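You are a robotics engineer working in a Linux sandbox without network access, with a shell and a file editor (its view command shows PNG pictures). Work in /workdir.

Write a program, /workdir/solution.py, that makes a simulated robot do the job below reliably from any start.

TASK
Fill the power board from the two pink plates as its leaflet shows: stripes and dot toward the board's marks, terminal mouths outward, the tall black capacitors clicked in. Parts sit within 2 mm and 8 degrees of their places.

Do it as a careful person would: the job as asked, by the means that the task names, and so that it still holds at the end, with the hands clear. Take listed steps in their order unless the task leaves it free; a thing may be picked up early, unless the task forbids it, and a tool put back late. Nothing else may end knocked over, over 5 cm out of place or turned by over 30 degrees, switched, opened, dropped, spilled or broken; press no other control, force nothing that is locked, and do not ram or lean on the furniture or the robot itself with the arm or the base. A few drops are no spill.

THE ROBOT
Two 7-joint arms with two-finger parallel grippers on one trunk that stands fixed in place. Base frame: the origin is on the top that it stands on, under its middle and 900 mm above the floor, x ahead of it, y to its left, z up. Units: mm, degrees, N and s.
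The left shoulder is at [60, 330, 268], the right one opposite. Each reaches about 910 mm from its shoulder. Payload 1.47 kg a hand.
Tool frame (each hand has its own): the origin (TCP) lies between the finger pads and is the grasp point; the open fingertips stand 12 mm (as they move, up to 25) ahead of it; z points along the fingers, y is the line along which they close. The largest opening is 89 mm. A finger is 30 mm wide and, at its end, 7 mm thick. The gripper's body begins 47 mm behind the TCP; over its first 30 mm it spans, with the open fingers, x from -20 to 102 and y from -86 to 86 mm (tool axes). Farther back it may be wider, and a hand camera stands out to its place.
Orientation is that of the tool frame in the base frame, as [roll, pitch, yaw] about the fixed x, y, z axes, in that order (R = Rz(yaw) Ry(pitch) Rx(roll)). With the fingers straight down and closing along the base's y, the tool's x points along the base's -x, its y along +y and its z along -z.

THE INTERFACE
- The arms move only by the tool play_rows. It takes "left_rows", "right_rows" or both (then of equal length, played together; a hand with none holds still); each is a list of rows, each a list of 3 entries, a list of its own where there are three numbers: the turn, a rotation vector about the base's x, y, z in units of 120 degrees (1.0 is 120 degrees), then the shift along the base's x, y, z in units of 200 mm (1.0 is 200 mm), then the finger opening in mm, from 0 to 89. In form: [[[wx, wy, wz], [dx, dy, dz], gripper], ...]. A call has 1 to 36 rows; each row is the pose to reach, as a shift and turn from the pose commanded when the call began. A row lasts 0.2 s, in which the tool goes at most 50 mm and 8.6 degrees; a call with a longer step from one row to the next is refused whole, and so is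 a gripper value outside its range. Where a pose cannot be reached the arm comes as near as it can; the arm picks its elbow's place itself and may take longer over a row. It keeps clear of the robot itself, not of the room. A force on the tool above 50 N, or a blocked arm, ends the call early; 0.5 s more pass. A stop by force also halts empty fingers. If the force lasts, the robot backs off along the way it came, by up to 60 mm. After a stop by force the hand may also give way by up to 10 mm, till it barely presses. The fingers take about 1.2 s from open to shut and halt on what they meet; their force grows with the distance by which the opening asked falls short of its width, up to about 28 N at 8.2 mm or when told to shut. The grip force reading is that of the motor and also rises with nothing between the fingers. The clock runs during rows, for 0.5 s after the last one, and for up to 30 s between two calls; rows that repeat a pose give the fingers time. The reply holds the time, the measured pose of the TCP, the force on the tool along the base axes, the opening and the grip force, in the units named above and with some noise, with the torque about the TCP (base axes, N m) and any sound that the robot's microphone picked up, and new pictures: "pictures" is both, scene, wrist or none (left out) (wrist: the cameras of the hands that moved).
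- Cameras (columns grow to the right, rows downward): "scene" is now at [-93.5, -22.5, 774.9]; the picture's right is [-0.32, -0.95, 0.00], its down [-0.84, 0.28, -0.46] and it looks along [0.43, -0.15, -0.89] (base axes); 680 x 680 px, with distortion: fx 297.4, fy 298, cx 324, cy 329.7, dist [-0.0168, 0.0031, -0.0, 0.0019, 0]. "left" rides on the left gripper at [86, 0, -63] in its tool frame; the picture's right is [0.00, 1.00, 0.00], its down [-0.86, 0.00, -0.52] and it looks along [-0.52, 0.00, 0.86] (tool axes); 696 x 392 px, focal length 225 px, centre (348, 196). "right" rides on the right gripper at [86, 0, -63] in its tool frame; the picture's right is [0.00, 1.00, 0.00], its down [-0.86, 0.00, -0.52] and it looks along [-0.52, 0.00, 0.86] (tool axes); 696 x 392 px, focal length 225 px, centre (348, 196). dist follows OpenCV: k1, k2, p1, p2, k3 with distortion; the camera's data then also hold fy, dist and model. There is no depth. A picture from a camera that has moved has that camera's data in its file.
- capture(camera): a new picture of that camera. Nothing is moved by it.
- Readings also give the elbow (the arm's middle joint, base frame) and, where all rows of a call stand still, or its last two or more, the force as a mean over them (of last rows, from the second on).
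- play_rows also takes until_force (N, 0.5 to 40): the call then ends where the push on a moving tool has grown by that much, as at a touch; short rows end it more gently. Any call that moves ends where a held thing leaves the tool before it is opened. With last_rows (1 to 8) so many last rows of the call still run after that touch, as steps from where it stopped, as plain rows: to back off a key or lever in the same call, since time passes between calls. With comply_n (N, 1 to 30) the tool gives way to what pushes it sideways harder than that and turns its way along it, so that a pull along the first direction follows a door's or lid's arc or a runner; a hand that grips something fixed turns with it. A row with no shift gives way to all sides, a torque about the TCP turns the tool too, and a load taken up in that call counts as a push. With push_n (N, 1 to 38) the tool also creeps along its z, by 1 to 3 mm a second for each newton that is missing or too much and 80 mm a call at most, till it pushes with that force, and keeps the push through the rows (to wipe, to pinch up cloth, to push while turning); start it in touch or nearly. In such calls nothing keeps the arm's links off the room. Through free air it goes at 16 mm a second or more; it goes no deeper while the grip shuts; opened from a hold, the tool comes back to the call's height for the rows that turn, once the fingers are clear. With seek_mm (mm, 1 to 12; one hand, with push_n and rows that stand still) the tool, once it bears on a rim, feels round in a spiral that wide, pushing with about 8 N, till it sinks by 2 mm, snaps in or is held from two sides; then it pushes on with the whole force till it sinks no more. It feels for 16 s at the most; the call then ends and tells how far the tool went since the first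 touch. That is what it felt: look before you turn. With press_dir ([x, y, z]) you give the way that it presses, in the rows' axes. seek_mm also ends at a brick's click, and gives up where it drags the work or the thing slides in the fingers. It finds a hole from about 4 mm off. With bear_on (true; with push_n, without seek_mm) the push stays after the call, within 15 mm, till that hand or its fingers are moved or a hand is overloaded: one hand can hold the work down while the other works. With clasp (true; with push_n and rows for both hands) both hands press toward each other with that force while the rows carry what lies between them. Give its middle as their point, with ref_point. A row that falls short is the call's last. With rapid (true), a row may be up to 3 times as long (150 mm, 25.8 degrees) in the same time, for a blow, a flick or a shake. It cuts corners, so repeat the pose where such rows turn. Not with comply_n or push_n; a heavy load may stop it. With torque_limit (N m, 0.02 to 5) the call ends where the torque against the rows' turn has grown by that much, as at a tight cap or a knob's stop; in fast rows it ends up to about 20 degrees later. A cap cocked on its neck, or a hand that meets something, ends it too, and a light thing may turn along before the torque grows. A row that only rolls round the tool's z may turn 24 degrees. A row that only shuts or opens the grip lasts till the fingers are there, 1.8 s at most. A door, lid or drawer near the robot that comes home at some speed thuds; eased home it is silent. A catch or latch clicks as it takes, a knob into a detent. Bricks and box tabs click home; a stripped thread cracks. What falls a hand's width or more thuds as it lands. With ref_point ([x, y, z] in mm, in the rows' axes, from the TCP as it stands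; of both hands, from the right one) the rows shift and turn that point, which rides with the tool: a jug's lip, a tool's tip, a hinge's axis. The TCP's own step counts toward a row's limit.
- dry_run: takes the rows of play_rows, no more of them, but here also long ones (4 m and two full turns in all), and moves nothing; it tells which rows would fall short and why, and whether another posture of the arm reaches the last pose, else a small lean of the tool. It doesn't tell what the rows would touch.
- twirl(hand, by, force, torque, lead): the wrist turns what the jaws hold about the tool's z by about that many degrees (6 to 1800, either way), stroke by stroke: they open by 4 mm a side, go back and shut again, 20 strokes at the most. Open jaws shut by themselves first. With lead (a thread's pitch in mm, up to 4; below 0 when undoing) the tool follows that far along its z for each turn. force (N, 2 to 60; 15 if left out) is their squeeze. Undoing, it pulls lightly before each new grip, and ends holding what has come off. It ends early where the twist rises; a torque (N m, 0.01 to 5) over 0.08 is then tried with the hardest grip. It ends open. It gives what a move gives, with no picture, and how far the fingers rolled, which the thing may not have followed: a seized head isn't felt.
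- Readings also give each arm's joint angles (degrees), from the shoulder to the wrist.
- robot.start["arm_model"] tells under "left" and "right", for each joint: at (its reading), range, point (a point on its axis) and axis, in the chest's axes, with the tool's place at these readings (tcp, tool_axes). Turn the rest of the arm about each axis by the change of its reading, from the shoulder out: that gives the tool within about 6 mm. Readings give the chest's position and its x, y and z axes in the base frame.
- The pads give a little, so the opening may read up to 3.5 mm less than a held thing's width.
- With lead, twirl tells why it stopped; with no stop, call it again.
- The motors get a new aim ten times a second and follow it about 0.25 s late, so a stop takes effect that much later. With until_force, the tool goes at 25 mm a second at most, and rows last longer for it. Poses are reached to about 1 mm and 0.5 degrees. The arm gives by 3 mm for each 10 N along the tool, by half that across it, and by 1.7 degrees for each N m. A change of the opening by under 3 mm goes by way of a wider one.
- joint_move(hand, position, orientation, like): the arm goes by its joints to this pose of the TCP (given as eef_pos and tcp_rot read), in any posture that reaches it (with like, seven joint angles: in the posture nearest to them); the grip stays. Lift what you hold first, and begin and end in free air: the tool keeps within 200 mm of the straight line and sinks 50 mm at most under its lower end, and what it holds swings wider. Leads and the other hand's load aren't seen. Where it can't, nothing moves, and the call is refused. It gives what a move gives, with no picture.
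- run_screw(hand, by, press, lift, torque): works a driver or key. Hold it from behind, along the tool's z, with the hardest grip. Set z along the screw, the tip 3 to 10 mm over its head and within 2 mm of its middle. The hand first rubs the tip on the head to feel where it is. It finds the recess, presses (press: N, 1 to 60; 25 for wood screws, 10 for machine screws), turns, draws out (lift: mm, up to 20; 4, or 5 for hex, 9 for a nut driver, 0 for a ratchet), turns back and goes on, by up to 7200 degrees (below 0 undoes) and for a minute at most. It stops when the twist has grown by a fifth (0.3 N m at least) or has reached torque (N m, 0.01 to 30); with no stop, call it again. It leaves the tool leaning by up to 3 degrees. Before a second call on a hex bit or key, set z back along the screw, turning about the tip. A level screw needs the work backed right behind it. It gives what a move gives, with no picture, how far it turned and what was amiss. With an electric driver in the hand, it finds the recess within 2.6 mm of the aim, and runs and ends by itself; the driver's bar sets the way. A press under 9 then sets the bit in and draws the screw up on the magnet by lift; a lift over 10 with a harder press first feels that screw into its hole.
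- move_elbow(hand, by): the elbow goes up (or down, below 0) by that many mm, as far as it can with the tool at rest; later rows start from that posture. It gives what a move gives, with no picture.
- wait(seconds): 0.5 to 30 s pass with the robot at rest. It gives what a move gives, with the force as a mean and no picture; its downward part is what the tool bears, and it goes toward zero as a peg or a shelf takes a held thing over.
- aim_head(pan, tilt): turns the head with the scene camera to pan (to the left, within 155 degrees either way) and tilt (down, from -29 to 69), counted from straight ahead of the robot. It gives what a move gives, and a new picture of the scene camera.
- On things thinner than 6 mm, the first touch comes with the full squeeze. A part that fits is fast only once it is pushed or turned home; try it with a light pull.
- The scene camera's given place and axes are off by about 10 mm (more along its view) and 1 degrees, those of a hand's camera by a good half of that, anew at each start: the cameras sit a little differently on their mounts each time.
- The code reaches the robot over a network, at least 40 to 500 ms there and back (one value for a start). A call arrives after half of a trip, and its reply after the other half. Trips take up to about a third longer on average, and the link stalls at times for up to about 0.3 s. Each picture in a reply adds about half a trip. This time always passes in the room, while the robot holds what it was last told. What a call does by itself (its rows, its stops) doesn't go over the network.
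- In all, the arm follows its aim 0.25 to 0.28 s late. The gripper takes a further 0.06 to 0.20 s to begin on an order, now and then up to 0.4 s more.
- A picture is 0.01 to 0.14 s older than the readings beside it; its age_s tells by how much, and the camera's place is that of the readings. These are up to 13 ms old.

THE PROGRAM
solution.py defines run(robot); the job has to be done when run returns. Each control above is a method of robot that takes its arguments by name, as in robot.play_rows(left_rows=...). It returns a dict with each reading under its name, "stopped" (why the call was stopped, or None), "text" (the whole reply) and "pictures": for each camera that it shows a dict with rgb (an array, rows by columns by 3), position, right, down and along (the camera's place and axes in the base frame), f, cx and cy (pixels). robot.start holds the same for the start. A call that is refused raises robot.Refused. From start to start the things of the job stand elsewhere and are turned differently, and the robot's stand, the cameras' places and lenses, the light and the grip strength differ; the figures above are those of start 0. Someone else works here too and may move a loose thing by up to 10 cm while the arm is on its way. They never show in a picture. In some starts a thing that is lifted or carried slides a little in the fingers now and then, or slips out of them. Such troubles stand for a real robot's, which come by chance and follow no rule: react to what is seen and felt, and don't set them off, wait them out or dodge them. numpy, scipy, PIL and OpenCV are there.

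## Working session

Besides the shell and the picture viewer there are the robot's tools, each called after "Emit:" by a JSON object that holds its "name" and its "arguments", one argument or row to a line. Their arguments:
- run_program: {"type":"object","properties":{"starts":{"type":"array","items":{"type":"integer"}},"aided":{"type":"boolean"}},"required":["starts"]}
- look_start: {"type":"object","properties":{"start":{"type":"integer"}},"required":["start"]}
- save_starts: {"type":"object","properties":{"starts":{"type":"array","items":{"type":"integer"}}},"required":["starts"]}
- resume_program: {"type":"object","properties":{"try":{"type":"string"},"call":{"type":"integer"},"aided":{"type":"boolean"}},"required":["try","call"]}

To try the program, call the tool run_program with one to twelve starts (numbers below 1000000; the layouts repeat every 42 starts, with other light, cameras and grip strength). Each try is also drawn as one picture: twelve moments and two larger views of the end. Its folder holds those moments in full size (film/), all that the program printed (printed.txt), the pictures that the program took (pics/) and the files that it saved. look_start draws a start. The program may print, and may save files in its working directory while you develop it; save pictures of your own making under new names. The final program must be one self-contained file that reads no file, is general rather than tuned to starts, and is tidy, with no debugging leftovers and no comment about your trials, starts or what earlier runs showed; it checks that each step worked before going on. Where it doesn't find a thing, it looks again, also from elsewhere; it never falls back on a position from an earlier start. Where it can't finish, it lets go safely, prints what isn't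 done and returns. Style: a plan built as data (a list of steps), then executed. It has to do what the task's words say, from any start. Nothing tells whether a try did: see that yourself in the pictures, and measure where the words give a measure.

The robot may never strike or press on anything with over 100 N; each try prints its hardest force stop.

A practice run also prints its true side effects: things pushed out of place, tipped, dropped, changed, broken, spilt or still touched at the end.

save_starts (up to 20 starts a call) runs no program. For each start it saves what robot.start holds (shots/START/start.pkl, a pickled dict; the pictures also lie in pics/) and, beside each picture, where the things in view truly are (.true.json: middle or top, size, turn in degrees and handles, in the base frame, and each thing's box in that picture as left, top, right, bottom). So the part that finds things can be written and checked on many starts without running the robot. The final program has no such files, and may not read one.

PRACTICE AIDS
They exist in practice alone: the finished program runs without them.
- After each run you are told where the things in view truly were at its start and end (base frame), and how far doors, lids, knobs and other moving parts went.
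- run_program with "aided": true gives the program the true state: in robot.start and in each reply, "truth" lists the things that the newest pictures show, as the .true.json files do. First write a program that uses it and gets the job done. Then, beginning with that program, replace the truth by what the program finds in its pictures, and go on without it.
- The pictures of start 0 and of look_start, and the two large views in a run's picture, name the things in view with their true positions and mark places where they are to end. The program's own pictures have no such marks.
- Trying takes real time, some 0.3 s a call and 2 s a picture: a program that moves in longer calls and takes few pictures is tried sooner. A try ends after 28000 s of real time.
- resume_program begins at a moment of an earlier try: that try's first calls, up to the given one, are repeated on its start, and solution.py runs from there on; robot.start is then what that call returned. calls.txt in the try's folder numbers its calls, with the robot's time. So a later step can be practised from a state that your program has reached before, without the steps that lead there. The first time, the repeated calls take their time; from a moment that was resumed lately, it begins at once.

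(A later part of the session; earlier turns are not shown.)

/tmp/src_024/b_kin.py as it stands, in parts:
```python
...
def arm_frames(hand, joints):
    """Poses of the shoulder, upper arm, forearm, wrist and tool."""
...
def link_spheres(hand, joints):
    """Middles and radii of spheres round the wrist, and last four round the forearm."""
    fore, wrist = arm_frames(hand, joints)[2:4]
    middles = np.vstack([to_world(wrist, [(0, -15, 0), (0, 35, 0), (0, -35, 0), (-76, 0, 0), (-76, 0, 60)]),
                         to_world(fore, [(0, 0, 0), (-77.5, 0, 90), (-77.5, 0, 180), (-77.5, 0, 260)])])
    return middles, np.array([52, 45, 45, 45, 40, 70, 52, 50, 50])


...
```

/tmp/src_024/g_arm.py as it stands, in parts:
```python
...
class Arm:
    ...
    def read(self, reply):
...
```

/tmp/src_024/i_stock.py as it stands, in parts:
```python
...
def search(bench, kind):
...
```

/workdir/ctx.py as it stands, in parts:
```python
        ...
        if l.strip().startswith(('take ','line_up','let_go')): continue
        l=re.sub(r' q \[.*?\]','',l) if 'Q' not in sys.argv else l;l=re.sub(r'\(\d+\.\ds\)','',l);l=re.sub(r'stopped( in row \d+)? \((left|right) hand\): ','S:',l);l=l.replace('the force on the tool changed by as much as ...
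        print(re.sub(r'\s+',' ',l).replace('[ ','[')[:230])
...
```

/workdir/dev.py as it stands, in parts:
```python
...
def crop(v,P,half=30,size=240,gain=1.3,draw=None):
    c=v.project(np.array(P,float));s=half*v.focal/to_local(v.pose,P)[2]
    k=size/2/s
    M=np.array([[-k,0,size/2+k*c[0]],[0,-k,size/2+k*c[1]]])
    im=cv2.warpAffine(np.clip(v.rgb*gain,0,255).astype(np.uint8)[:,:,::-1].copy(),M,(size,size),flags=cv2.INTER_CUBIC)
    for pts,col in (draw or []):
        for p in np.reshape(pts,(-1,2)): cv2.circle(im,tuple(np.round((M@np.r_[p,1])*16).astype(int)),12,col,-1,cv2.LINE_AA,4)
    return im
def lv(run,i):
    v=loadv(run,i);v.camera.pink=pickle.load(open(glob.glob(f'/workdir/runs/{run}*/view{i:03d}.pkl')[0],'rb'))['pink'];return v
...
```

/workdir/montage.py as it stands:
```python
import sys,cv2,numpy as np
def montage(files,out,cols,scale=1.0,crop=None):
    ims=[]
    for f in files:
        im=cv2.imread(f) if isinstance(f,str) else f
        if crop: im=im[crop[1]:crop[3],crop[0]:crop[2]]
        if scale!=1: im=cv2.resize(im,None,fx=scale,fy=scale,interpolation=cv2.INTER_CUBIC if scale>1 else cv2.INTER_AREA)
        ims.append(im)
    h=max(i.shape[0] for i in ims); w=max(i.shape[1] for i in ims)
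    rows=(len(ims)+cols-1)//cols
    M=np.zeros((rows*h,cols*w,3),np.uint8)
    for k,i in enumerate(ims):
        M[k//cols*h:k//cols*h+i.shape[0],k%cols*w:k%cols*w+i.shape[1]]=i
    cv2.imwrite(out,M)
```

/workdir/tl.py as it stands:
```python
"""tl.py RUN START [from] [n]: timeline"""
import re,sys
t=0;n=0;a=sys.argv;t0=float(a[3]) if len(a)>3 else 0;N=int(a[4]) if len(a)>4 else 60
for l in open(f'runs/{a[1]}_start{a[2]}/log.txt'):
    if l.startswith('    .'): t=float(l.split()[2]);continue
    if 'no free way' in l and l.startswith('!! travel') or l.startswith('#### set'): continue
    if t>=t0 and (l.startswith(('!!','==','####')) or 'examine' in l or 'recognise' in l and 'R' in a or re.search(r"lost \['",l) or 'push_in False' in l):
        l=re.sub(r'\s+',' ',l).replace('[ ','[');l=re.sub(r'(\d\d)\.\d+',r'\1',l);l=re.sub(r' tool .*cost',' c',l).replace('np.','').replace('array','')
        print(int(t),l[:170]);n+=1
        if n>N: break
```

```bash
cd /workdir; for s in 315 297 311 317 304 320; do echo == $s; sed -n '/ON PINS/,$p' runs/025_start$s/log.txt | grep -B1 "find_from_above\|is_there.*\(choke\|transf\|bridge\|relay\)" | grep -v "^--\|is_there.*\(film\|term\|filter\|fuse\|regul\|snap\)\|follow_board" | awk '/fit_part/{n++; if(n%2==0){getline x; print $0 x} else getline; next} {print}' | cut -c1-135 | head -10; done | head -48
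```

```text
== 315
  fit_part ring choke share 0.72 moved [ 1.06  0.05 -0.    0.   -0.    0.62] (0.0s)  find_from_above True colour 0.62 (0.4s)
  fit_part transformer share 0.54 moved [-0.35 -0.2   0.01 -0.01  0.   -0.44] (0.0s)  find_from_above True colour 0.73 (0.4s)
  fit_part bridge rectifier share 0.67 moved [-0.65  0.45  0.    0.03  0.01  2.36] (0.0s)  find_from_above True colour 0.56 (0.3s)
  fit_part output relay share 0.59 moved [ 0.71  0.43  0.    0.04 -0.03 -5.37] (0.0s)  find_from_above True colour 0.44 (0.3s)
  is_there output relay True share 0.74 colour 0.62 [-0.22 -0.09  0.07  0.23  0.03  0.34] [-0.44  0.1   0.5 ]
  is_there ring choke True share 0.67 colour 0.53 [ 0.11  0.53  0.04  0.06 -0.03  2.97] [  -0.81   -0.61 -177.09]
  is_there transformer True share 0.49 colour 0.66 [ 0.37 -0.53  0.7  -1.95 -0.59 -0.69] [ 0.17 -0.75 -1.2 ]
  is_there bridge rectifier True share 0.59 colour 0.75 [ 0.09  0.15  0.04  0.    0.03 -1.17] [-0.42  0.16 -0.11]
  is_there output relay False share 0.40 colour 0.50 [-0.36 -0.65 -0.27  0.96  0.01  2.04] [-0.98 -0.39  2.17]
  is_there output relay True share 0.85 colour 0.69 [-0.02  0.08  0.39  0.29 -0.08 -0.13] [-0.25  0.27  0.02]
== 297
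  fit_part ring choke share 0.88 moved [-0.1  -0.19 -0.    0.    0.   -0.04] (0.0s)  find_from_above True colour 0.51 (0.4s)
  fit_part transformer share 0.60 moved [-0.99  2.04  0.04  0.01 -0.    0.44] (0.0s)  find_from_above True colour 0.90 (0.4s)
  fit_part bridge rectifier share 0.68 moved [-1.28 -1.6   0.02 -0.02  0.01 -1.05] (0.0s)  find_from_above True colour 0.82 (0.3s)
  fit_part output relay share 0.60 moved [-0.58 -1.12  0.02 -0.07  0.1   2.6 ] (0.0s)  find_from_above False colour 0.24 (0.3s)
  is_there output relay True share 0.73 colour 0.74 [ 0.47 -0.61  0.32  0.35  0.03 -0.25] [-0.48  0.83 -0.29]
  is_there ring choke True share 0.66 colour 0.44 [ 0.39  0.51 -0.02  0.04  0.08 -5.82] [-0.51  1.43 -5.43]
  is_there transformer True share 0.56 colour 0.75 [ 0.1  -0.64  0.58 -0.17  0.13 -0.69] [ 0.78 -0.08 -1.43]
  is_there bridge rectifier True share 0.60 colour 0.76 [ 0.64 -0.97 -0.04  0.05  0.05 -1.59] [ 0.26  0.59 -1.66]
  is_there output relay True share 0.57 colour 0.75 [-0.2   1.23  0.07  0.17 -0.18  0.82] [-1.87  3.03 -0.19]
  is_there output relay True share 0.79 colour 0.69 [-0.41  0.25 -0.17  0.56  0.18 -0.5 ] [-1.37  1.71 -0.54]
== 311
  fit_part ring choke share 0.79 moved [ 1.41 -1.15  0.   -0.01 -0.    3.18] (0.0s)  find_from_above True colour 0.70 (0.4s)
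  fit_part transformer share 0.80 moved [-0.14  1.23  0.   -0.01 -0.    0.28] (0.0s)  find_from_above True colour 0.75 (0.4s)
  fit_part bridge rectifier share 0.45 moved [ 0.61 -1.07 -0.01 -0.03 -0.01 -2.38] (0.0s)  find_from_above False colour 0.36 (0.3s)
  fit_part output relay share 0.74 moved [ 1.47  1.71 -0.04  0.01 -0.13 -4.61] (0.0s)  find_from_above True colour 0.31 (0.3s)
  is_there output relay True share 0.89 colour 0.66 [-0.12  0.28  0.18  0.3   0.25  0.6 ] [ 0.35  0.19 -0.04]
  is_there ring choke True share 0.67 colour 0.70 [ 0.45 -1.05  0.23 -0.07  0.11  0.26] [ 0.31 -1.73  0.48]
  is_there transformer True share 0.79 colour 0.77 [ 0.61  0.24  0.21 -0.36 -1.29 -0.61] [ 0.9  -0.9  -0.61]
  is_there bridge rectifier True share 0.49 colour 0.72 [ 0.69 -1.04 -0.24  0.03  0.06 -2.  ] [ 1.21 -1.66 -2.29]
  is_there output relay True share 0.63 colour 0.70 [-1.05  1.59  0.55  0.74 -0.08  1.52] [-1.5   1.53  1.47]
  is_there output relay True share 0.74 colour 0.64 [-0.59 -0.24  0.4   0.08  0.13 -0.23] [-0.13 -0.33 -0.88]
== 317
  fit_part ring choke share 0.59 moved [ 0.1  -0.67  0.    0.    0.   -0.42] (0.0s)  find_from_above True colour 0.78 (0.4s)
  fit_part transformer share 0.51 moved [ 0.79  1.29 -0.02 -0.04 -0.   -1.16] (0.0s)  find_from_above True colour 0.71 (0.4s)
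  fit_part bridge rectifier share 0.74 moved [-2.4   1.54  0.03  0.01 -0.01  1.62] (0.0s)  find_from_above True colour 0.89 (0.3s)
  fit_part output relay share 0.62 moved [ 0.07  1.04 -0.01 -0.01  0.    0.83] (0.0s)  find_from_above True colour 0.48 (0.3s)
  is_there output relay True share 0.72 colour 0.76 [-0.47  0.04  0.19 -0.06  0.14  0.29] [ 0.49  0.67 -0.39]
  is_there ring choke True share 0.76 colour 0.77 [ 0.41 -0.59  0.21 -0.01  0.08  0.21] [ 0.38 -1.15  0.25]
  is_there transformer True share 0.66 colour 0.83 [ 1.12 -1.26  1.2  -0.94 -0.18  0.22] [ 1.17 -2.43 -0.02]
  is_there bridge rectifier True share 0.69 colour 0.56 [ 0.01 -0.96  0.2  -0.02 -0.05  0.65] [ 0.73 -1.19  0.05]
  is_there output relay True share 0.59 colour 0.56 [-0.82  0.65  0.14  0.28  0.03 -0.08] [-0.68  1.27 -0.51]
  is_there output relay True share 0.81 colour 0.75 [-0.55 -0.16  0.35  0.13 -0.22  0.52] [ 0.41  0.47 -0.16]
== 304
  fit_part ring choke share 0.77 moved [ 0.43 -0.32 -0.    0.   -0.    0.43] (0.0s)  find_from_above True colour 0.90 (0.4s)
  fit_part transformer share 0.52 moved [ 1.88  2.5  -0.01 -0.01  0.   -0.73] (0.0s)  find_from_above True colour 0.74 (0.4s)
  fit_part bridge rectifier share 0.63 moved [ 0.09 -1.76 -0.01  0.03 -0.01  1.39] (0.0s)  find_from_above True colour 0.70 (0.3s)
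```

```bash
cd /workdir && cat tl.py; python tl.py 025 297 560 70 | cut -c1-210
```

```text
cat: tl.py: No such file or directory
python3.13: can't open file '/workdir/tl.py': [Errno 2] No such file or directory
```

```bash
cd /workdir && ls | tr '\n' ' '; echo; ls src; ls runs/025_start297 | grep -v view; grep -n "^####\|^!!\|^==" runs/025_start297/log.txt | sed -n '36,80p' | cut -c1-220
```

```text
NOTES.md build.py cal008.pkl cams009.pkl ctx.py dbg.py dev.py drops.py ed.py exp1.py exp11.py exp2.py exp3.py exp4.py exp5.py exp6.py exp7.py exp8.py exp9.py geo.py kin.py layouts.py lib0.py lib1.py log.txt montage.py pics prep011.pkl prep011.py rec.pkl refs.py runs scn.py seeks.py shots solution.py src src_old start0 summ.py t_a.py t_b.py t_cal.py t_cal2.py t_chain.py t_col.py t_dims.py t_find.py t_flip.py t_map.py t_neg.py t_ov.py t_plan.py t_probe.py t_probe2.py t_probe3.py t_rec.py t_route.py t_route2.py t_sim.py t_stand.py v 
a_head.py
b_kin.py
c_view.py
d_parts.py
e_board.py
f_fit.py
f_look.py
f_search.py
g_arm.py
h_hold.py
i_bench.py
i_stock.py
j_carry.py
k_plan.py
calls.txt
cases.pkl
film
film.png
log.txt
pics
printed.txt
solution.py
745:#### set the snap-in capacitor at (-14, 52)
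747:== snap-in capacitor right from [ 326.96 -464.76   11.99    0.      0.02   12.51] to [ 353.94 -200.84   19.02    0.      0.    -97.01] tool [ 327. -465.   51.  180.   -0. -167.] -> [180.   0.  83.] cost 2.5
792:#### set the snap-in capacitor at (30, 52)
794:== snap-in capacitor right from [ 312.67 -406.15   11.99   -0.01   -0.02   16.59] to [ 348.25 -244.99   18.81    0.      0.    -97.19] tool [ 313. -406.   51. -180.    0. -163.] -> [180.   0.  83.] cost 3.2
888:!! insert Trouble the snap-in capacitor does not go into its holes
920:#### take stock after a trouble
982:#### set the regulator at (82, 52)
984:== regulator right ROUGH from [ 338.   -310.53   35.89   -1.03   73.35  -96.85] to [134.08 -87.26  16.71  -1.03  73.35  -6.85] tool [ 335. -326.   54. -180.    0.  -90.] -> [180.   0.  -0.] cost 14.1
1028:== regulator left from [136.32 -86.88  18.14   2.56  89.41  -0.63] to [ 340.41 -297.19   18.96    0.      0.    -97.16] tool [ 177.  -89.   45. -180.   29.   -3.] -> [-180.  -60.  -97.] cost 10.7
1074:!! travel Trouble the right arm was stopped on its way (stopped (right hand): the arm was blocked; the commanded pose is now the measured one)
1077:#### take stock after a trouble
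1133:#### set the snap-in capacitor at (30, 52)
1135:== snap-in capacitor right from [ 312.97 -406.8    11.94   -0.47    0.01  109.8 ] to [ 347.32 -245.72   18.81    0.      0.    -97.16] tool [ 313. -407.   51.  180.    0.  110.] -> [-180.    0.  -97.] cost 3.0
1177:#### check the filled board
1215:#### take the hands away
1237:!! travel NoWay the right arm has no free way
1238:!! travel NoWay the right arm has no free way
1239:!! travel NoWay the right arm has no free way
1240:!! travel NoWay the right arm has no free way
1241:!! travel NoWay the right arm has no free way
1242:!! travel NoWay the right arm has no free way
1243:!! travel NoWay the right arm has no free way
1244:!! travel NoWay the right arm has no free way
1245:!! travel NoWay the right arm has no free way
1246:!! travel NoWay the right arm has no free way
1247:!! travel NoWay the right arm has no free way
1248:!! travel NoWay the right arm has no free way
1251:#### ON PINS
1252:== ring choke left from [ 318.65 -126.63   18.81   -0.05    0.36  -96.77] to [ 318.65 -126.63   18.81   -0.05    0.36  -96.77] tool [ 319. -127.   51. -180.   -0.   83.] -> [-180.   -0.   83.] cost 0.9
1296:== transformer left from [ 360.9  -139.98   19.71   -0.2    -1.94  -97.82] to [ 360.9  -139.98   19.71   -0.2    -1.94  -97.82] tool [ 361. -139.   47. -178.   -0.  172.] -> [-178.   -0.  172.] cost 2.4
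1337:== bridge rectifier left from [ 314.14 -168.61   18.81   -0.33   -1.12  -97.19] to [ 314.14 -168.61   18.81   -0.33   -1.12  -97.19] tool [ 314. -174.   46.  180.   -1.  -97.] -> [180.  -1. -97.] cost 3.0
1379:== output relay left from [ 270.92 -226.83   19.93    2.08    1.67  -98.08] to [ 270.92 -226.83   19.93    2.08    1.67  -98.08] tool [ 270. -228.   48. -178.    2.  -98.] -> [-178.    2.  -98.] cost 0.8
```

```bash
cd /workdir && sed -n '794,935p' runs/025_start297/log.txt | sed -E 's/q \[[^]]*\] //; s/; the commanded pose[^{]*//; s/\(0\.[0-9]s\)//; s/stopped in row//; s/the force on the tool changed by as much as was asked/FORCE/; s/ +/ /g' | cut -c1-200
```

```text
== snap-in capacitor right from [ 312.67 -406.15 11.99 -0.01 -0.02 16.59] to [ 348.25 -244.99 18.81 0. 0. -97.19] tool [ 313. -406. 51. -180. 0. -163.] -> [180. 0. 83.] cost 3.2
 . r 717.1 [ 353.3 -202.3 119.4] F [ 0.1 -0.4 -0.5] g 33.0 0.0 
 . r 721.3 [ 312.1 -406. 111. ] F [-0.4 0. 0.6] g 33.0 0.1 
 VIEW 118 
 fit_part snap-in capacitor share 0.81 moved [-0.71 0.2 -0. -0. -0.01 -4.62] 
 find_from_above True colour 0.85 
 . r 724.7 [ 312.5 -406. 61.2] F [ 0.5 -0.2 -0.5] g 33.0 0.1 
 . r 726.1 [ 311.8 -406.3 51.2] F [-1. -0.3 -0.5] g 33.0 0.0 
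 . r 728.0 [ 311.7 -406. 51.2] F [ 0.5 -0.4 -0.5] g 24.9 24.6 
 VIEW 119 
 fit_part snap-in capacitor share 0.83 moved [ 0.23 0.23 -0.02 0.07 0. -2.57] 
 measure_held [-0.41 -0.02 0.1 -0.15 0.08 2.7 ] 
 . r 729.8 [ 313. -406.6 61.8] F [-0.8 -0.8 -0.4] g 24.9 24.8 
 . r 730.7 [ 312.5 -406.6 75.2] F [-0.2 0.4 0.6] g 24.9 24.7 
 VIEW 120 
 fit_part snap-in capacitor share 0.88 moved [-0.08 0. -0.01 0.09 0.17 -0.65] 
 measure_held [-0.44 -0.08 0.11 -0.25 0.25 3.35] 
 . r 735.5 [ 348.8 -288.5 145.2] F [ 0.4 -0.4 0.3] g 24.9 24.5 
 . r 737.2 [ 348.3 -244.9 115.1] F [ 0.7 -0.6 0. ] g 24.9 24.9 
 VIEW 121 
 fit_part snap-in capacitor share 0.89 moved [-0.24 0.22 -0.02 0.43 0.48 0.04] 
 measure_held [-0.53 -0.16 0.13 -0.67 0.73 3.31] 
 fit_part assembly share 0.71 moved [ 0.46 0.37 0.35 0.01 -0. 0.02] 
 follow_board True [ 300.73 -209.22 19.35 -97.17] 
 . r 740.5 [ 349.1 -245.6 68.9] F [0.3 0.2 0.1] g 24.9 24.8 
 VIEW 122 
 fit_part snap-in capacitor share 0.88 moved [-0.21 -0.01 -0. 0.07 0.32 -0.28] 
 measure_held [-0.54 -0.22 0.14 -0.74 1.05 3.58] 
 fit_part assembly share 0.67 moved [-0.41 -0.26 0.18 0. 0.01 0.01] 
 follow_board True [ 300.52 -208.78 19.18 -97.16] 
 . r 742.3 [ 349.6 -245. 67. ] F [ 0.2 0. -1.1] g 24.9 25.0 
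 . r 744.0 [ 349.2 -245.5 63.9] F [ 0.1 -0.5 0.5] g 24.9 24.8 5 (right hand): FORCE
 . r 761.3 [ 349. -244.4 63.8] F [-0.5 0.3 6. ] g 24.9 25.0 {'the right tool went since the first touch': [-0.5, 1.2, 0.0]}
 . r 762.3 [ 349.2 -244.3 63.9] F [-0.6 -0.3 0.7] g 24.9 25.0 
 push_in False height 5.46 
 . r 763.6 [ 348.4 -244.2 72.4] F [ 1. 0.5 -1.2] g 24.9 24.7 
 VIEW 123 
 fit_part snap-in capacitor share 0.89 moved [-0.02 -0. -0.01 -0.03 0.11 -0.15] 
 measure_held [-0.59 -0.21 0.14 -0.71 1.16 3.73] 
 fit_part assembly share 0.67 moved [ 0.05 -0.06 0.54 0.01 0.01 0.01] 
 follow_board True [ 300.45 -208.82 19.54 -97.15] 
 . r 765.4 [ 348.7 -245.2 67.1] F [-0.2 -0.4 0. ] g 24.9 25.5 
 . r 766.9 [ 348.9 -244.9 64. ] F [0.7 0.3 0.6] g 24.9 24.5 4 (right hand): FORCE
 . r 768.3 [ 349.4 -243.9 64.2] F [-0.9 -0.2 0.5] g 24.9 24.5 3 (right hand): FORCE
 . r 785.7 [ 349.2 -243.1 63.9] F [-1.7 -1.4 7.7] g 24.9 24.9 {'the right tool went since the first touch': [-0.5, 1.1, 0.0]}
 . r 786.7 [ 349.3 -243. 64.1] F [-0.9 -0.4 0.3] g 24.9 25.0 
 push_in False height 5.30 
 . r 788.0 [ 349.3 -243.6 72.5] F [ 0.4 -0.1 -0.7] g 24.9 24.7 
 VIEW 124 
 fit_part snap-in capacitor share 0.90 moved [-0.08 0.02 -0.01 0.03 0.11 0.06] 
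 measure_held [-0.59 -0.21 0.15 -0.74 1.27 3.67] 
 fit_part assembly share 0.68 moved [ 0.16 0.23 0.42 0.01 0. -0.01] 
 follow_board True [ 300.66 -209.01 19.42 -97.16] 
 . r 790.0 [ 348.9 -244.9 67.4] F [ 0.9 -0.6 0.1] g 24.9 24.8 
 . r 791.6 [ 349. -244.5 64.1] F [ 0.7 -0.1 0.8] g 24.9 24.7 5 (right hand): FORCE
 . r 808.8 [ 348.5 -243.7 63.7] F [-0.6 -3.3 9.2] g 24.9 25.3 {'the right tool went since the first touch': [-0.6, 0.8, 0.0]}
 . r 809.7 [ 348.5 -243.4 63.8] F [-0.4 -0.2 1.2] g 24.9 25.4 
 push_in False height 5.12 
 . r 811.1 [ 348. -243.7 73. ] F [ 0. -0.1 -0.4] g 24.9 25.0 
 VIEW 125 
 fit_part snap-in capacitor share 0.86 moved [ 0.09 -0.01 -0. -0.04 -0.02 -0.46] 
 measure_held [-0.67 -0.2 0.15 -0.69 1.26 4.13] 
 fit_part assembly share 0.65 moved [-0.18 -0.15 0.42 0. 0.02 -0.02] 
 follow_board True [ 300.54 -208.81 19.42 -97.18] 
 . r 813.2 [ 348.6 -245. 67.6] F [ 0.4 -0.4 -0.1] g 24.9 24.5 
 . r 815.0 [ 348.8 -245.1 63.9] F [-0.9 0.2 0. ] g 24.9 24.7 5 (right hand): FORCE
 . r 816.4 [ 348.9 -245. 63.9] F [-0.4 -0.3 0.4] g 24.9 25.0 3 (right hand): FORCE
 . r 833.7 [ 348.6 -244.4 63.9] F [-1. -2.5 9.5] g 24.9 24.8 {'the right tool went since the first touch': [-0.5, 0.6, 0.0]}
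 . r 834.7 [ 348.6 -244.4 64. ] F [0.1 0.1 0.8] g 24.9 25.2 
 push_in False height 5.31 
 . r 836.0 [ 348.8 -244.1 73.1] F [-0.6 -0.6 0. ] g 24.9 24.8 
 VIEW 126 
 fit_part snap-in capacitor share 0.84 moved [ 0.17 -0.04 0.01 -0.01 -0.07 -0.45] 
 measure_held [-0.79 -0.24 0.15 -0.66 1.2 4.58] 
 fit_part assembly share 0.68 moved [-0.11 0.32 0.07 0.01 0. -0.03] 
 follow_board True [ 300.87 -208.74 19.07 -97.21] 
 . r 838.3 [ 349. -244.3 66.9] F [-0.8 -0.2 -0.1] g 24.9 24.7 
 . r 839.9 [ 349.5 -244.5 64.1] F [ 0.5 -0.9 -0.1] g 24.9 24.8 4 (right hand): FORCE
 . r 857.2 [ 351. -245. 63.9] F [-2. 0.5 8.2] g 24.9 25.0 {'the right tool went since the first touch': [1.5, -0.6, 0.0]}
 . r 858.2 [ 351.1 -245.1 64. ] F [-0.1 0.2 0.6] g 24.9 24.7 
 push_in False height 5.67 
 . r 859.5 [ 351.1 -244.7 72.9] F [ 0.2 0.3 -0.1] g 24.9 24.5 
 VIEW 127 
 fit_part snap-in capacitor share 0.88 moved [-0.01 0.03 -0.01 0.08 -0.14 -0.21] 
 measure_held [-0.67 -0.25 0.16 -0.74 1.06 4.79] 
 fit_part assembly share 0.72 moved [ 0.36 -0.22 0.56 0. 0.01 0.06] 
 follow_board True [ 300.6 -209.07 19.56 -97.15] 
 . r 862.1 [ 349.2 -244.1 68.5] F [-0.6 0. -0.3] g 24.9 24.9 
 . r 863.7 [ 349.2 -245.3 64.1] F [-0.3 0.5 1.4] g 24.9 25.2 4 (right hand): FORCE
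 . r 865.2 [ 349.3 -245.4 64.1] F [0.7 0. 0.5] g 24.9 25.1 3 (right hand): FORCE
 . r 882.3 [ 348.5 -244.8 63.8] F [ 0.7 -0.2 7.9] g 24.9 24.2 {'the right tool went since the first touch': [-0.6, 0.4, 0.0]}
 . r 883.3 [ 348.4 -244.4 63.9] F [-0.2 -0.1 1.1] g 24.9 25.1 
 push_in False height 5.07 
 . r 884.6 [ 348.3 -245.1 72.6] F [-0.5 -0.3 -0.6] g 24.9 25.0 
!! insert Trouble the snap-in capacitor does not go into its holes
 . r 885.6 [ 348.4 -245.3 72.5] F [ 0.3 1.1 -0.5] g 24.9 24.8 
 . r 886.9 [ 348.6 -245.3 82.8] F [ 0.8 -0.1 -0.5] g 24.9 25.0 
 . r 887.9 [ 348.2 -245. 89.2] F [ 0.4 0.1 -0.5] g 24.9 25.0 
 . r 891.5 [ 327.3 -371.9 118.4] F [ 0.4 -0.4 0.4] g 24.9 25.0 
 . r 893.1 [ 310.7 -406.1 75.3] F [-0.6 -0.7 -0.2] g 24.9 25.1 
 VIEW 128 
 fit_part snap-in capacitor share 0.90 moved [ 0.28 0.01 -0. -0.16 -0.12 0.04] 
 measure_held [-0.88 -0.16 0.16 -0.58 0.94 4.75] 
 . r 894.7 [ 311.9 -406.2 62.5] F [-0.8 0.4 0.6] g 24.9 25.0 
 VIEW 129 
 fit_part snap-in capacitor share 0.88 moved [-0.12 -0.05 -0. -0.08 0.07 -0.12] 
 measure_held [-0.81 -0.14 0.16 -0.5 1.01 4.87] 
 . r 896.1 [ 312. -406. 60.8] F [-0.3 0.2 -0.5] g 24.9 25.1 
 . r 898.7 [ 311.3 -406.7 51.1] F [0.3 0.6 0.7] g 24.9 24.3 9 (right hand): FORCE
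 push_in True height -0.17 
 . r 900.4 [ 311.3 -406.7 51. ] F [-0.2 0.3 -0.6] g 32.9 0.0 
 . r 901.8 [ 311.1 -406.5 62.6] F [-0.5 -0.4 0.1] g 32.9 0.0 
 . r 903.3 [ 311.5 -405.8 112.4] F [-1.1 0.2 0.5] g 32.9 0.1 
 . r 905.2 [ 311.4 -405.9 112.2] F [-0.1 -0.6 -0.6] g 88.6 0.0 
 . r 907.1 [ 345.5 -406.1 92.7] F [-0.1 -0.1 0.1] g 88.6 0.0 
 VIEW 130 
 . r 910.6 [ 308.5 -399.2 87.5] F [-0.1 -0.2 -0.9] g 88.6 0.1 
 VIEW 131 
 . r 916.4 [ 308. -413.1 87.1] F [-0.3 0.4 0.1] g 88.6 0.0 
 VIEW 132 
 recognise snap-in capacitor 3 [ 312. -406. 12.] q 1.58 (array([ 312.5, -406.4, 31.6]), 'up', array([-0., 0., 1.]), np.True_) []
 part snap-in capacitor [ 312.57 -406.47 11.99 107.82] 0.89 588
 examine snap-in capacitor True (7.5s)
 let_go place None off [0. 0. 0. 0. 0. 0.] (7.5s)
 give_up done (8.2s)
 . r 925.1 [ 308.1 -413.1 87.1] F [-0.5 0.7 -0.2] g 88.6 0.0 
#### take stock after a trouble
 . r 927.1 [ 317.6 -129.2 255.1] F [-0.3 0.1 0.1] g 88.6 0.0 
 VIEW 133 
 patches [[306.0, -205.0, 83.0]] 
 patches [[256.0, -455.0, 14.0], [313.0, 41.0, 9.0]] 
 . r 928.9 [ 321.8 -205.5 146.1] F [-0.9 -0.1 -0.2] g 88.6 0.2 
 VIEW 134 
 . r 931.6 [ 330.7 -137.7 100.6] F [-1. 0.6 0.2] g 88.6 0.1 
 VIEW 135 
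 . r 934.8 [ 295.6 -175.1 128.6] F [-0.4 -0.1 0.6] g 88.6 0.1 
 . r 937.3 [ 279.2 -267.6 136.9] F [-0.6 -0.4 -0.4] g 88.6 0.0 
 . r 938.4 [ 279.5 -267.4 96.3] F [ 0.4 -0.6 0.6] g 88.6 0.1 
 VIEW 136 
 . r 944.1 [ 250.8 -156.6 105.6] F [-0.1 0.1 -0.2] g 88.6 0.0 
 VIEW 137 
 fit_part assembly share 0.76 moved [ 0.92 -1.2 -0.02 -0.01 -0. 0.1 ] 
```

```bash
cd /workdir && for s in 297 315 311 317 304 320; do echo == $s; grep -n "part snap\|part filter\|find the parts in the right" runs/025_start$s/log.txt | head -7| cut -c1-120; done; sed -n '/find the parts in the right/,/find the parts in the left/p' runs/025_start297/log.txt | grep "VIEW"; grep "fit_part snap" runs/025_start297/log.txt | head -3
```

```text
== 297
43:#### find the parts in the right plate
57:  part filter capacitor [ 273.57 -457.19   12.    104.72] 0.93 251
58:  part filter capacitor [ 285.03 -503.8    12.   -166.68] 0.87 182
60:  part snap-in capacitor [ 326.96 -464.76   11.99   12.51] 0.80 405
62:  part snap-in capacitor [ 312.67 -406.15   11.99   16.59] 0.77 187
63:  part filter capacitor [ 262.21 -410.29   12.    -75.12] 0.89 196
453:  fit_part filter capacitor share 0.95 moved [ 0.49  0.26 -0.    0.    0.   -1.14] (0.0s)
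== 315
42:#### find the parts in the right plate
53:  part filter capacitor [ 272.52 -463.06   12.     86.6 ] 0.89 222
58:  part snap-in capacitor [ 321.48 -485.66   11.99   -3.09] 0.83 528
59:  part filter capacitor [ 270.2  -510.98   11.99  176.67] 0.89 167
60:  part snap-in capacitor [ 324.35 -425.6    11.99   86.64] 0.87 463
62:  part filter capacitor [ 274.93 -415.     12.    -92.87] 0.93 198
469:  fit_part filter capacitor share 0.93 moved [ 0.24  0.31 -0.   -0.    0.   -1.31] (0.0s)
== 311
41:#### find the parts in the right plate
53:  part snap-in capacitor [ 396.95 -482.25   11.99    0.01] 0.73 471
55:  part filter capacitor [ 347.86 -460.24   12.     86.16] 0.87 214
57:  part filter capacitor [ 346.03 -508.25   12.    174.62] 0.89 159
58:  part snap-in capacitor [ 399.26 -422.02   12.     89.87] 0.88 530
60:  part filter capacitor [ 349.65 -412.39   12.01  -92.89] 0.86 177
454:  fit_part filter capacitor share 0.93 moved [-0.03 -0.12 -0.    0.    0.    1.3 ] (0.0s)
== 317
42:#### find the parts in the right plate
55:  part filter capacitor [ 333.16 -467.13   12.     97.79] 0.85 228
56:  part filter capacitor [ 337.82 -514.87   12.   -174.9 ] 0.84 179
57:  part snap-in capacitor [ 384.85 -482.23   12.      5.92] 0.83 567
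58:  part snap-in capacitor [ 379.03 -422.66   12.     87.62] 0.74 531
61:  part filter capacitor [ 328.47 -419.3    12.01  -84.05] 0.82 207
454:  fit_part filter capacitor share 0.93 moved [-0.35  0.13 -0.   -0.    0.   -2.22] (0.0s)
== 304
42:#### find the parts in the right plate
55:  part filter capacitor [ 295.21 -455.92   12.    100.9 ] 0.76 221
57:  part snap-in capacitor [ 348.15 -465.45   12.01   11.73] 0.73 570
58:  part filter capacitor [ 304.92 -502.91   12.   -171.5 ] 0.76 86
59:  part snap-in capacitor [ 336.11 -406.31   12.    102.94] 0.68 398
61:  part filter capacitor [ 285.55 -408.73   12.    -77.37] 0.75 158
457:  fit_part filter capacitor share 0.93 moved [-0.1   0.36 -0.    0.    0.   -0.08] (0.0s)
== 320
67:#### find the parts in the right plate
76:  part filter capacitor [ 315.26 -510.72   12.   -173.23] 0.85 122
77:  part filter capacitor [ 307.94 -463.3    12.     98.68] 0.90 221
81:  part snap-in capacitor [ 360.4  -475.15   11.99    8.93] 0.88 515
84:  part snap-in capacitor [ 351.01 -415.86   12.     99.46] 0.92 389
85:  part filter capacitor [ 300.4  -415.76   12.01  -80.73] 0.96 168
483:  fit_part filter capacitor share 0.93 moved [ 0.27 -0.03  0.    0.   -0.    1.72] (0.0s)
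  VIEW 7 
  VIEW 8 
  VIEW 9 
  fit_part snap-in capacitor share 0.92 moved [-0.68  0.36 -0.   -0.   -0.    0.73] (0.0s)
  fit_part snap-in capacitor share 0.85 moved [ 0.47 -0.38 -0.02  0.02 -0.01 -0.24] (0.0s)
  fit_part snap-in capacitor share 0.90 moved [ 0.1  -0.08 -0.    0.02 -0.05  0.21] (0.0s)
```

```bash
cd /workdir && sed -n '936,1100p' runs/025_start297/log.txt | grep -v "is_there.*True\|VIEW" | sed -E 's/; the commanded pose[^{]*//; s/\(0\.[0-9]s\)//; s/stopped in row//; s/the force on the tool changed by as much as was asked/FORCE/; s/ +/ /g' | cut -c1-190 | awk 'NR<8 || NR>76'; sed -n '/#### set the regulator/,/#### set the snap/p' runs/025_start297/log.txt | head -60 | sed -E 's/q \[[^]]*\] //; s/; the commanded pose[^{]*//; s/\(0\.[0-9]s\)//; s/stopped in row//; s/the force on the tool changed by as much as was asked/FORCE/; s/ +/ /g' | cut -c1-200
```

```text
 follow_board True [ 299.3 -209.83 18.98 -97.05] 
 follow_board True [ 299.04 -209.35 18.96 -97.16] 
 is_there regulator False share 0.28 colour 0.14 [ 0.53 -0.44 -0.06 0.87 0.08 -1.42] [ 0.22 -0.63 -1.25]
 check_parts lost ['regulator'] (6.5s)
 . r 954.7 [ 301.8 -339.6 118.6] q [ 13 18 -30 127 -162 -62 -68] F [-0.5 -0.1 -0.1] g 88.6 0.1 
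 . r 956.4 [ 284.3 -462.9 102.8] q [ 29 38 -66 123 -158 -64 -51] F [0.2 0.8 0.3] g 88.6 0.1 
 . r 960.3 [ 312. -406.6 168.8] q [ -35 0 -11 136 -150 -58 53] F [ 0.9 -0.2 -0.4] g 88.6 0.0 
 . l 1131.6 [ 343.8 -270.4 118.3] q [ 2 63 65 118 -1 -11 -67] F [ 0.2 0. -0.4] g 15.9 24.7 
 fit_part regulator share 0.90 moved [ 0.07 0.02 0. 0.02 -0.16 -0.06] 
 measure_held [-0.53 -0.26 1.5 -0.27 -0.48 0.05] 
 fit_part assembly share 0.85 moved [-1.2 0.43 -0.15 0. 0. 0.33] 
 follow_board True [ 299.62 -208.21 18.85 -96.83] 
 . l 1134.8 [ 343.9 -268. 71.2] q [ 4 70 62 117 -4 -14 -70] F [-0.3 -0.4 -0.8] g 15.9 24.7 
 fit_part regulator share 0.93 moved [ 0. -0.02 0. 0.04 -0.02 -0.09] 
 measure_held [-0.55 -0.25 1.49 -0.32 -0.46 0.13] 
 fit_part assembly share 0.82 moved [ 0.05 -0.24 -0.49 0. 0. -0.24] 
 follow_board True [ 299.38 -208.24 18.51 -97.07] 
 . l 1136.3 [ 344.7 -268.3 69.4] q [ 4 70 62 116 -4 -14 -70] F [ 0.4 0. -0.1] g 15.9 24.3 
 . l 1138.5 [ 344.1 -269.7 66.1] q [ 4 70 62 116 -5 -14 -70] F [-0.2 -0.4 0.2] g 15.9 24.9 7 (left hand): FORCE
 . l 1140.1 [ 344.6 -269. 65.7] q [ 4 70 62 116 -5 -14 -69] F [-0.8 -0.1 1.4] g 15.9 25.1 4 (left hand): FORCE
 . l 1156.6 [ 346.5 -267.7 60.3] q [ 2 73 62 115 -9 -12 -69] F [-0.4 0.1 1.3] g 15.9 24.9 4 (left hand): it sank and bears again, or is held from two sides{'the left tool went since the firs
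 . l 1157.5 [ 346.5 -267.7 60.3] q [ 2 73 62 115 -9 -12 -69] F [-0.1 0. 0.9] g 15.9 24.7 
 push_in True height -0.05 
 . l 1158.9 [ 346.5 -267.7 60.2] q [ 2 73 62 115 -9 -12 -69] F [-0.4 -0.5 -1. ] g 24.1 0.1 
 . l 1160.2 [ 346.8 -267.9 72.1] q [ 2 71 63 115 -8 -11 -68] F [0.4 0.1 0.1] g 24.1 0.0 
 . l 1161.7 [ 346.5 -267.7 120.1] q [ 0 64 66 118 -6 -9 -64] F [-0.8 0.2 0.6] g 24.1 0.1 
 . l 1166.5 [290. -75.4 200. ] q [ 12 -16 44 142 55 35 -54] F [-0.9 0.1 0. ] g 24.1 0.0 
 . l 1168.6 [429.7 206.8 243.3] q [-11 -26 21 141 28 56 0] F [ 0.4 -0.1 -0.2] g 24.1 0.1 
 . l 1170.7 [301.1 496.7 279.6] q [-33 -37 -2 141 0 76 56] F [0.1 0.1 0.1] g 24.1 0.1 
 . r 1172.5 [ 276.4 -600.3 222.4] q [ -65 8 -1 112 -160 -66 0] F [ 0. -0.3 0. ] g 88.5 0.0 
 . r 1174.4 [ 378.5 -395.4 360.3] q [ -92 -30 47 112 -144 -78 -24] F [ 0.1 -0.8 -0.5] g 87.9 0.0 
 . r 1176.7 [ 373.6 -296.7 101. ] q [-126 -61 104 111 -133 -85 -44] F [0.1 0.2 0.4] g 87.9 0.0 stopped (right hand): the arm was blocked{'the right forearm leant on something, up to 13 N': '
!! travel Trouble the right arm was stopped on its way (stopped (right hand): the arm was blocked
 give_up done 
 . r 1177.6 [ 373.6 -296.7 101.3] q [-126 -61 104 111 -133 -85 -44] F [-0.1 0.8 0. ] g 87.9 0.0 
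#### take stock after a trouble
 . r 1180.4 [ 316.3 -174. 420.5] q [ -32 -18 30 104 -146 -88 -15] F [-0.2 -0.1 -0.8] g 88.3 0.1 
 . r 1183.1 [ 317.3 -129.7 255.4] q [ 56 24 -38 97 -157 -92 13] F [0.2 0.4 0.1] g 88.3 0.1 
 patches [[305.0, -206.0, 83.0]] 
 patches [[255.0, -455.0, 14.0], [312.0, 41.0, 9.0]] 
 . r 1185.0 [ 321.1 -205.7 145.8] q [ 60 24 -50 117 -157 -69 -3] F [ 0.9 -0.4 0.8] g 88.3 0.1 
 . r 1187.7 [ 329.1 -138.3 100.8] q [ 90 31 -63 120 -157 -53 -75] F [-0.5 0.5 0.5] g 88.3 0.0 
 . r 1190.3 [ 298.4 -166.7 102.9] q [ 56 16 -34 126 -160 -53 -31] F [0.1 0.9 0.5] g 87.9 0.0 
 . r 1193.5 [ 278.3 -268.2 96.7] q [ -51 -11 54 149 -158 -39 84] F [-0.3 -0.8 0.3] g 88.3 0.1 
 . r 1199.2 [ 249.7 -157.5 105.3] q [ -34 -23 73 144 -158 -39 -138] F [-0.6 -0.7 1. ] g 88.3 0.0 
 fit_part assembly share 0.84 moved [ 1.21 0.24 -0.2 0. 0. -0.1 ] 
 follow_board True [ 299.47 -209.46 18.8 -97.17] 
 fit_part assembly share 0.84 moved [ 0. -0. -0.19 0. 0. 0. ] 
 follow_board True [ 299.46 -209.47 18.81 -97.16] 
#### set the regulator at (82, 52)
 next_move 
== regulator left from [383.5 18.27 12.01 0. -0.03 -80.75] to [ 341.96 -296.89 18.43 0. 0. -97.14] tool [ 383. 18. 51. -180. 0. -171.] -> [180. 0. 173.] cost 0.9
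 . l 635.5 [ 317.7 -128.1 113. ] F [ 0. -0.3 0.4] g 43.1 0.0 
 . l 638.2 [383.2 18.9 110.8] F [-0.5 0.8 0.2] g 43.1 0.0 
 VIEW 106 
 fit_part regulator share 0.87 moved [-0.3 -0.28 -0. 0. -0. -0.12] 
 find_from_above True colour 0.68 
 . l 641.7 [383.1 18.4 60.9] F [-0.4 -0.5 -0.5] g 43.1 0.1 
 . l 643.0 [382.5 17.9 51.2] F [ 0.1 -0.6 0.1] g 43.1 0.1 
 . l 645.0 [382.6 18. 51.3] F [0.1 0.3 0.6] g 34.8 25.0 
 VIEW 107 
 fit_part regulator share 0.80 moved [ 0.37 0.23 0. -0.06 -0.01 -0.02] 
 measure_held [-0.91 0.08 0.72 0.05 0.16 0.18] 
 . l 646.7 [382.5 19.2 62.5] F [-0.1 -0.2 0.1] g 34.8 25.2 
 . l 647.7 [382.9 20.2 75.2] F [ 0.2 0. -0.7] g 34.8 24.3 
 VIEW 108 
 fit_part regulator share 0.88 moved [ 0.06 -0.08 -0.01 -0.23 -0.01 -0.02] 
 measure_held [-0.98 0.03 0.73 0.06 0.38 0.21] 
 . l 649.9 [351.5 -12.5 98.4] F [ 0.7 -0.1 0.2] g 34.8 24.8 
 . l 652.3 [ 341.2 -297. 105.1] F [ 0.4 -0.1 -1.6] g 34.8 24.7 
 VIEW 109 
 fit_part regulator share 0.85 moved [-0.02 -0.09 -0.01 -0.14 -0.05 -0. ] 
 measure_held [-0.99 0.08 0.74 0.11 0.52 0.21] 
 follow_board True [ 301.31 -208.81 18.94 -97.04] 
 . l 655.0 [ 341.7 -297.4 68.5] F [ 0. 0.2 -0.5] g 34.8 25.0 
 VIEW 110 
 fit_part regulator share 0.70 moved [-0.05 -0.07 -0. -0.01 -0.18 0. ] 
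 fit_part regulator share 0.71 moved [-0.04 -0.01 -0.07 -0.04 -0.18 -0. ] 
 measure_held [-1. 0.25 0.8 0.29 0.57 0.21] 
 follow_board True [ 301.38 -208.86 19.06 -97.02] 
 . l 656.4 [ 342.5 -298.2 66.6] F [ 0.4 -0.2 -1.1] g 34.8 25.2 
 . l 658.6 [ 342.3 -297.5 64.1] F [ 0. -0.2 -0.5] g 34.8 25.1 7 (left hand): FORCE
 . l 667.3 [ 339.9 -295.5 58.3] F [1.1 1.3 1.4] g 34.8 25.0 4 (left hand): it sank and bears again, or is held from two sides{'the left tool went since the first touch': [-2.3, 1.8, -4.8]}
 . l 668.3 [ 339.8 -295.5 58.3] F [0.3 1.1 0.5] g 34.8 25.1 
 push_in True height -0.08 
 . l 669.8 [ 339.8 -295.5 58.3] F [0.2 0.1 0.1] g 42.7 0.0 
 . l 671.2 [ 339.4 -295.3 70.1] F [-1.3 -0.2 -0.4] g 42.7 0.0 
 . l 672.7 [ 339.4 -294.4 118.6] F [-0.3 -0.1 -0.3] g 42.7 0.0 
 VIEW 111 
 follow_board True [ 300.62 -208.4 19.02 -97.01] 
 fit_part regulator share 0.90 moved [-0.31 -0.19 0. -0. -0. 0.17] 
 find_from_above True colour 0.35 
 let_go place (82, 52) off [-0.31 -0.19 0. -0. -0. 0.17] 
#### set the snap-in capacitor at (-14, 52)
#### set the regulator at (82, 52)
 next_move (28.6s)
== regulator right ROUGH from [ 338. -310.53 35.89 -1.03 73.35 -96.85] to [134.08 -87.26 16.71 -1.03 73.35 -6.85] tool [ 335. -326. 54. -180. 0. -90.] -> [180. 0. -0.] cost 14.1
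 . r 1041.9 [ 330. -296.8 94.3] F [-0.1 -0.1 -0.2] g 30.6 0.1 
 . r 1048.1 [ 335.2 -326.9 114.7] F [ 0.2 0. -0.6] g 30.6 0.1 
 VIEW 147 
 fit_part regulator share 0.80 moved [ 0.14 0.65 0.46 0.4 -0. -0.12] 
 find_from_above True colour 0.99 
 . r 1051.5 [ 334.3 -326.4 65.4] F [0. 0.4 0.2] g 30.6 0.0 
 . r 1052.8 [ 335.7 -326.1 54.3] F [-0.7 0.4 -0.2] g 30.6 0.1 
 . r 1054.8 [ 335.8 -326.1 54.4] F [-0.5 -0.2 -0.2] g 20.4 24.5 
 VIEW 148 
 fit_part regulator share 0.55 moved [ 0.01 -0.53 0.01 -1.71 0.08 0.54] 
 measure_held [ 0.94 0.1 -0.03 0.04 -0.07 -1.88] 
 . r 1056.6 [ 335.2 -326.5 65. ] F [ 1.4 -0.3 0. ] g 20.4 24.2 
```

```bash
cd /workdir && export OMP_NUM_THREADS=1 OPENBLAS_NUM_THREADS=1; grep "leant" runs/025_start*/log.txt | cut -c1-600; grep "find_table\|find_leaflet" runs/025_start297/log.txt; python - <<'E'
from dev import *
q=np.array([-126,-61,104,111,-133,-85,-44.])
F=arm_frames('right',q)
for f in F: print(f[0])
print(link_spheres('right',q))
ims=[]
for i in (7,8,9,118):
    v=lv('025_start297',i); ims.append(crop(v,(312.6,-406.4,42),28,300,1.6))
for i in (116,127,130,133):
    v=lv('025_start297',i); ims.append(crop(v,(340,-297,40),60,300))
cv2.imwrite('v/a.png',np.vstack([np.hstack(ims[:4]),np.hstack(ims[4:])]))
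E
grep -n -A3 "1174.4" runs/025_start297/calls.txt | cut -c1-400
```

```text
runs/025_start297/log.txt:    . r 1176.7 [ 373.6 -296.7  101. ] q [-126  -61  104  111 -133  -85  -44] F [0.1 0.2 0.4] g 87.9 0.0 stopped (right hand): the arm was blocked; the commanded pose is now the measured one {'the right forearm leant on something, up to 13 N': ''}
runs/025_start297/log.txt:    . r 1226.3 [ 372.4 -295.2   99.2] q [-126  -61  104  111 -132  -85  -44] F [-0.2  0.4  0. ] g 88.5 0.0  {'the right forearm leant on something, up to 5 N': ''}
  find_table [ -44.5 -584.     0. ] (0.0s)
  find_leaflet [ 443.5 -304.     0.     0.     0.     3. ] (0.0s)
  find_table [ -46.5 -581.5    0. ] (0.0s)
  find_leaflet [ 440.5 -301.5    0.     0.     0.     2.5] (0.0s)
[  60. -330.  268.]
[  60. -330.  268.]
[ 255.46 -147.64  398.94]
[ 526.31 -348.52  300.98]
[ 372.71 -298.6    99.61]
(array([[ 535.76, -337.79,  296.43],
       [ 504.27, -373.55,  311.59],
       [ 548.36, -323.49,  290.37],
       [ 476.75, -295.4 ,  323.28],
       [ 451.44, -296.18,  268.88],
       [ 255.46, -147.64,  398.94],
       [ 371.54, -172.42,  394.73],
       [ 426.71, -235.19,  361.31],
       [ 475.74, -290.98,  331.61]]), array([52, 45, 45, 45, 40, 70, 52, 50, 50]))
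589:589 1174.4 s joint_move
590-590 1176.7 s joint_move
591-591 1177.6 s joint_move
592-592 1180.4 s joint_move
```

View /workdir/v/a.png

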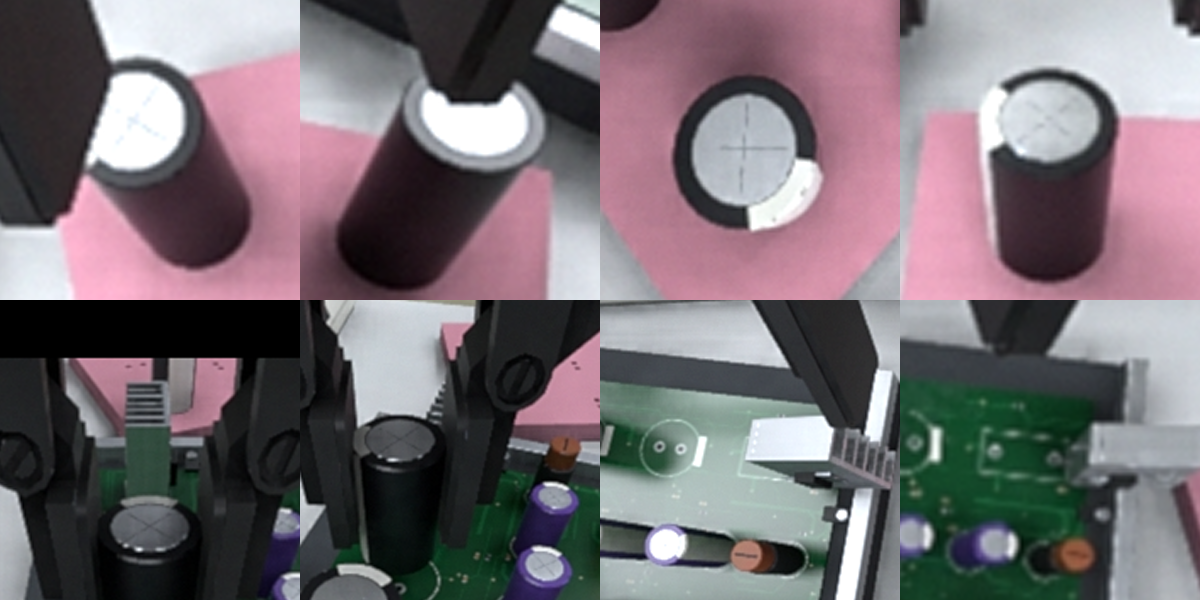

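```bash
cd /workdir && export OMP_NUM_THREADS=1 OPENBLAS_NUM_THREADS=1; grep -c "leant" runs/0{18,19,21}_start*/log.txt | grep -v ":0"; cat > slides.py <<'E'
import re,glob,sys
for f in sorted(sum((glob.glob(f'runs/{r}*/log.txt') for r in sys.argv[1:]),[])):
    L=open(f).read().split('\n');prev=None
    for i,l in enumerate(L):
        if l.startswith('  measure_held'):
            fits=[re.search(r'fit_part (.*) share (\S+) moved \[(.*)\]',x) for x in L[i-2:i]];fits=[x for x in fits if x]
            if len(fits)==2:
                nx=next((x for x in L[i:] if 'push_in' in x or x.startswith('==')),'')
                z=float(fits[1][3].split()[2])
                if abs(z)>0.9: print(f[5:8],f[-11:-8],fits[0][1][:9].ljust(9),prev,fits[0][2],fits[1][2],' '.join(fits[0][3].split()[:3]),'|',' '.join(fits[1][3].split()[:3]),nx[:28] if 'push' in nx else '')
            if fits: prev=fits[-1][2]
E
python slides.py 018 019 021 025; grep -h "fit_part ring" runs/025*/log.txt | awk '{print $5}' | sort | uniq -c | tr '\n' ' '
```

```text
runs/019_start171/log.txt:2
019 171 bridge re 0.92 0.86 0.87 1.59 -0.3 -0.02 | 0.05 -0.02 -1.49   push_in True height 0.30 (
019 185 fuse hold 0.73 0.51 0.76 -0.32 -0.41 -0.02 | -0. -0.01 -1.86   push_in True height 0.57 (
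021 129 ring chok 1.00 0.86 0.82 0.04 -0.06 0. | 0. -0.02 -2.66   push_in True height 0.27 (
021 190 ring chok 0.91 0.55 0.57 -0.27 0.01 0. | 0. 0.01 1.1   push_in True height 1.25 (
021 231 ring chok 0.95 0.56 0.64 -0.3 0. 0. | -0. -0.13 1.95   push_in True height 2.51 (
025 304 mains ter 0.93 0.77 0.86 0.15 -0.02 -0. | -0.01 -0.02 -0.92   push_in True height 0.37 (
025 304 output te 0.84 0.66 0.77 1.55 0.26 -0.01 | -0. 0.11 -2.15   push_in True height 0.24 (
025 311 transform 0.90 0.54 0.80 -0.85 0.04 -0.04 | -0.03 -0.02 -2.09   push_in True height 0.81 (
025 311 ring chok 1.00 0.83 0.81 0.98 -0.06 0.01 | 0. -0.03 1.49   push_in True height 1.95 (
025 315 ring chok 0.61 0.50 0.50 -0.59 0.01 0.01 | 0.01 -0.01 1.19   push_in True height 0.67 (
025 320 ring chok 0.85 0.68 0.72 0.75 0.07 0.01 | -0.01 0.09 1.11   push_in True height 1.56 (
      1 0.49       2 0.50       1 0.51       1 0.52       1 0.53       1 0.58       1 0.59       1 0.60       2 0.61       1 0.68       1 0.69       2 0.70       4 0.72       3 0.73       2 0.75       1 0.77       1 0.79       1 0.80       1 0.81       1 0.82      10 0.83       7 0.84       2 0.85       1 0.86       2 0.88       1 0.89       1 0.92       4 0.93       1 0.95       1 0.96       3 0.97       1 0.98      11 1.00 
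```

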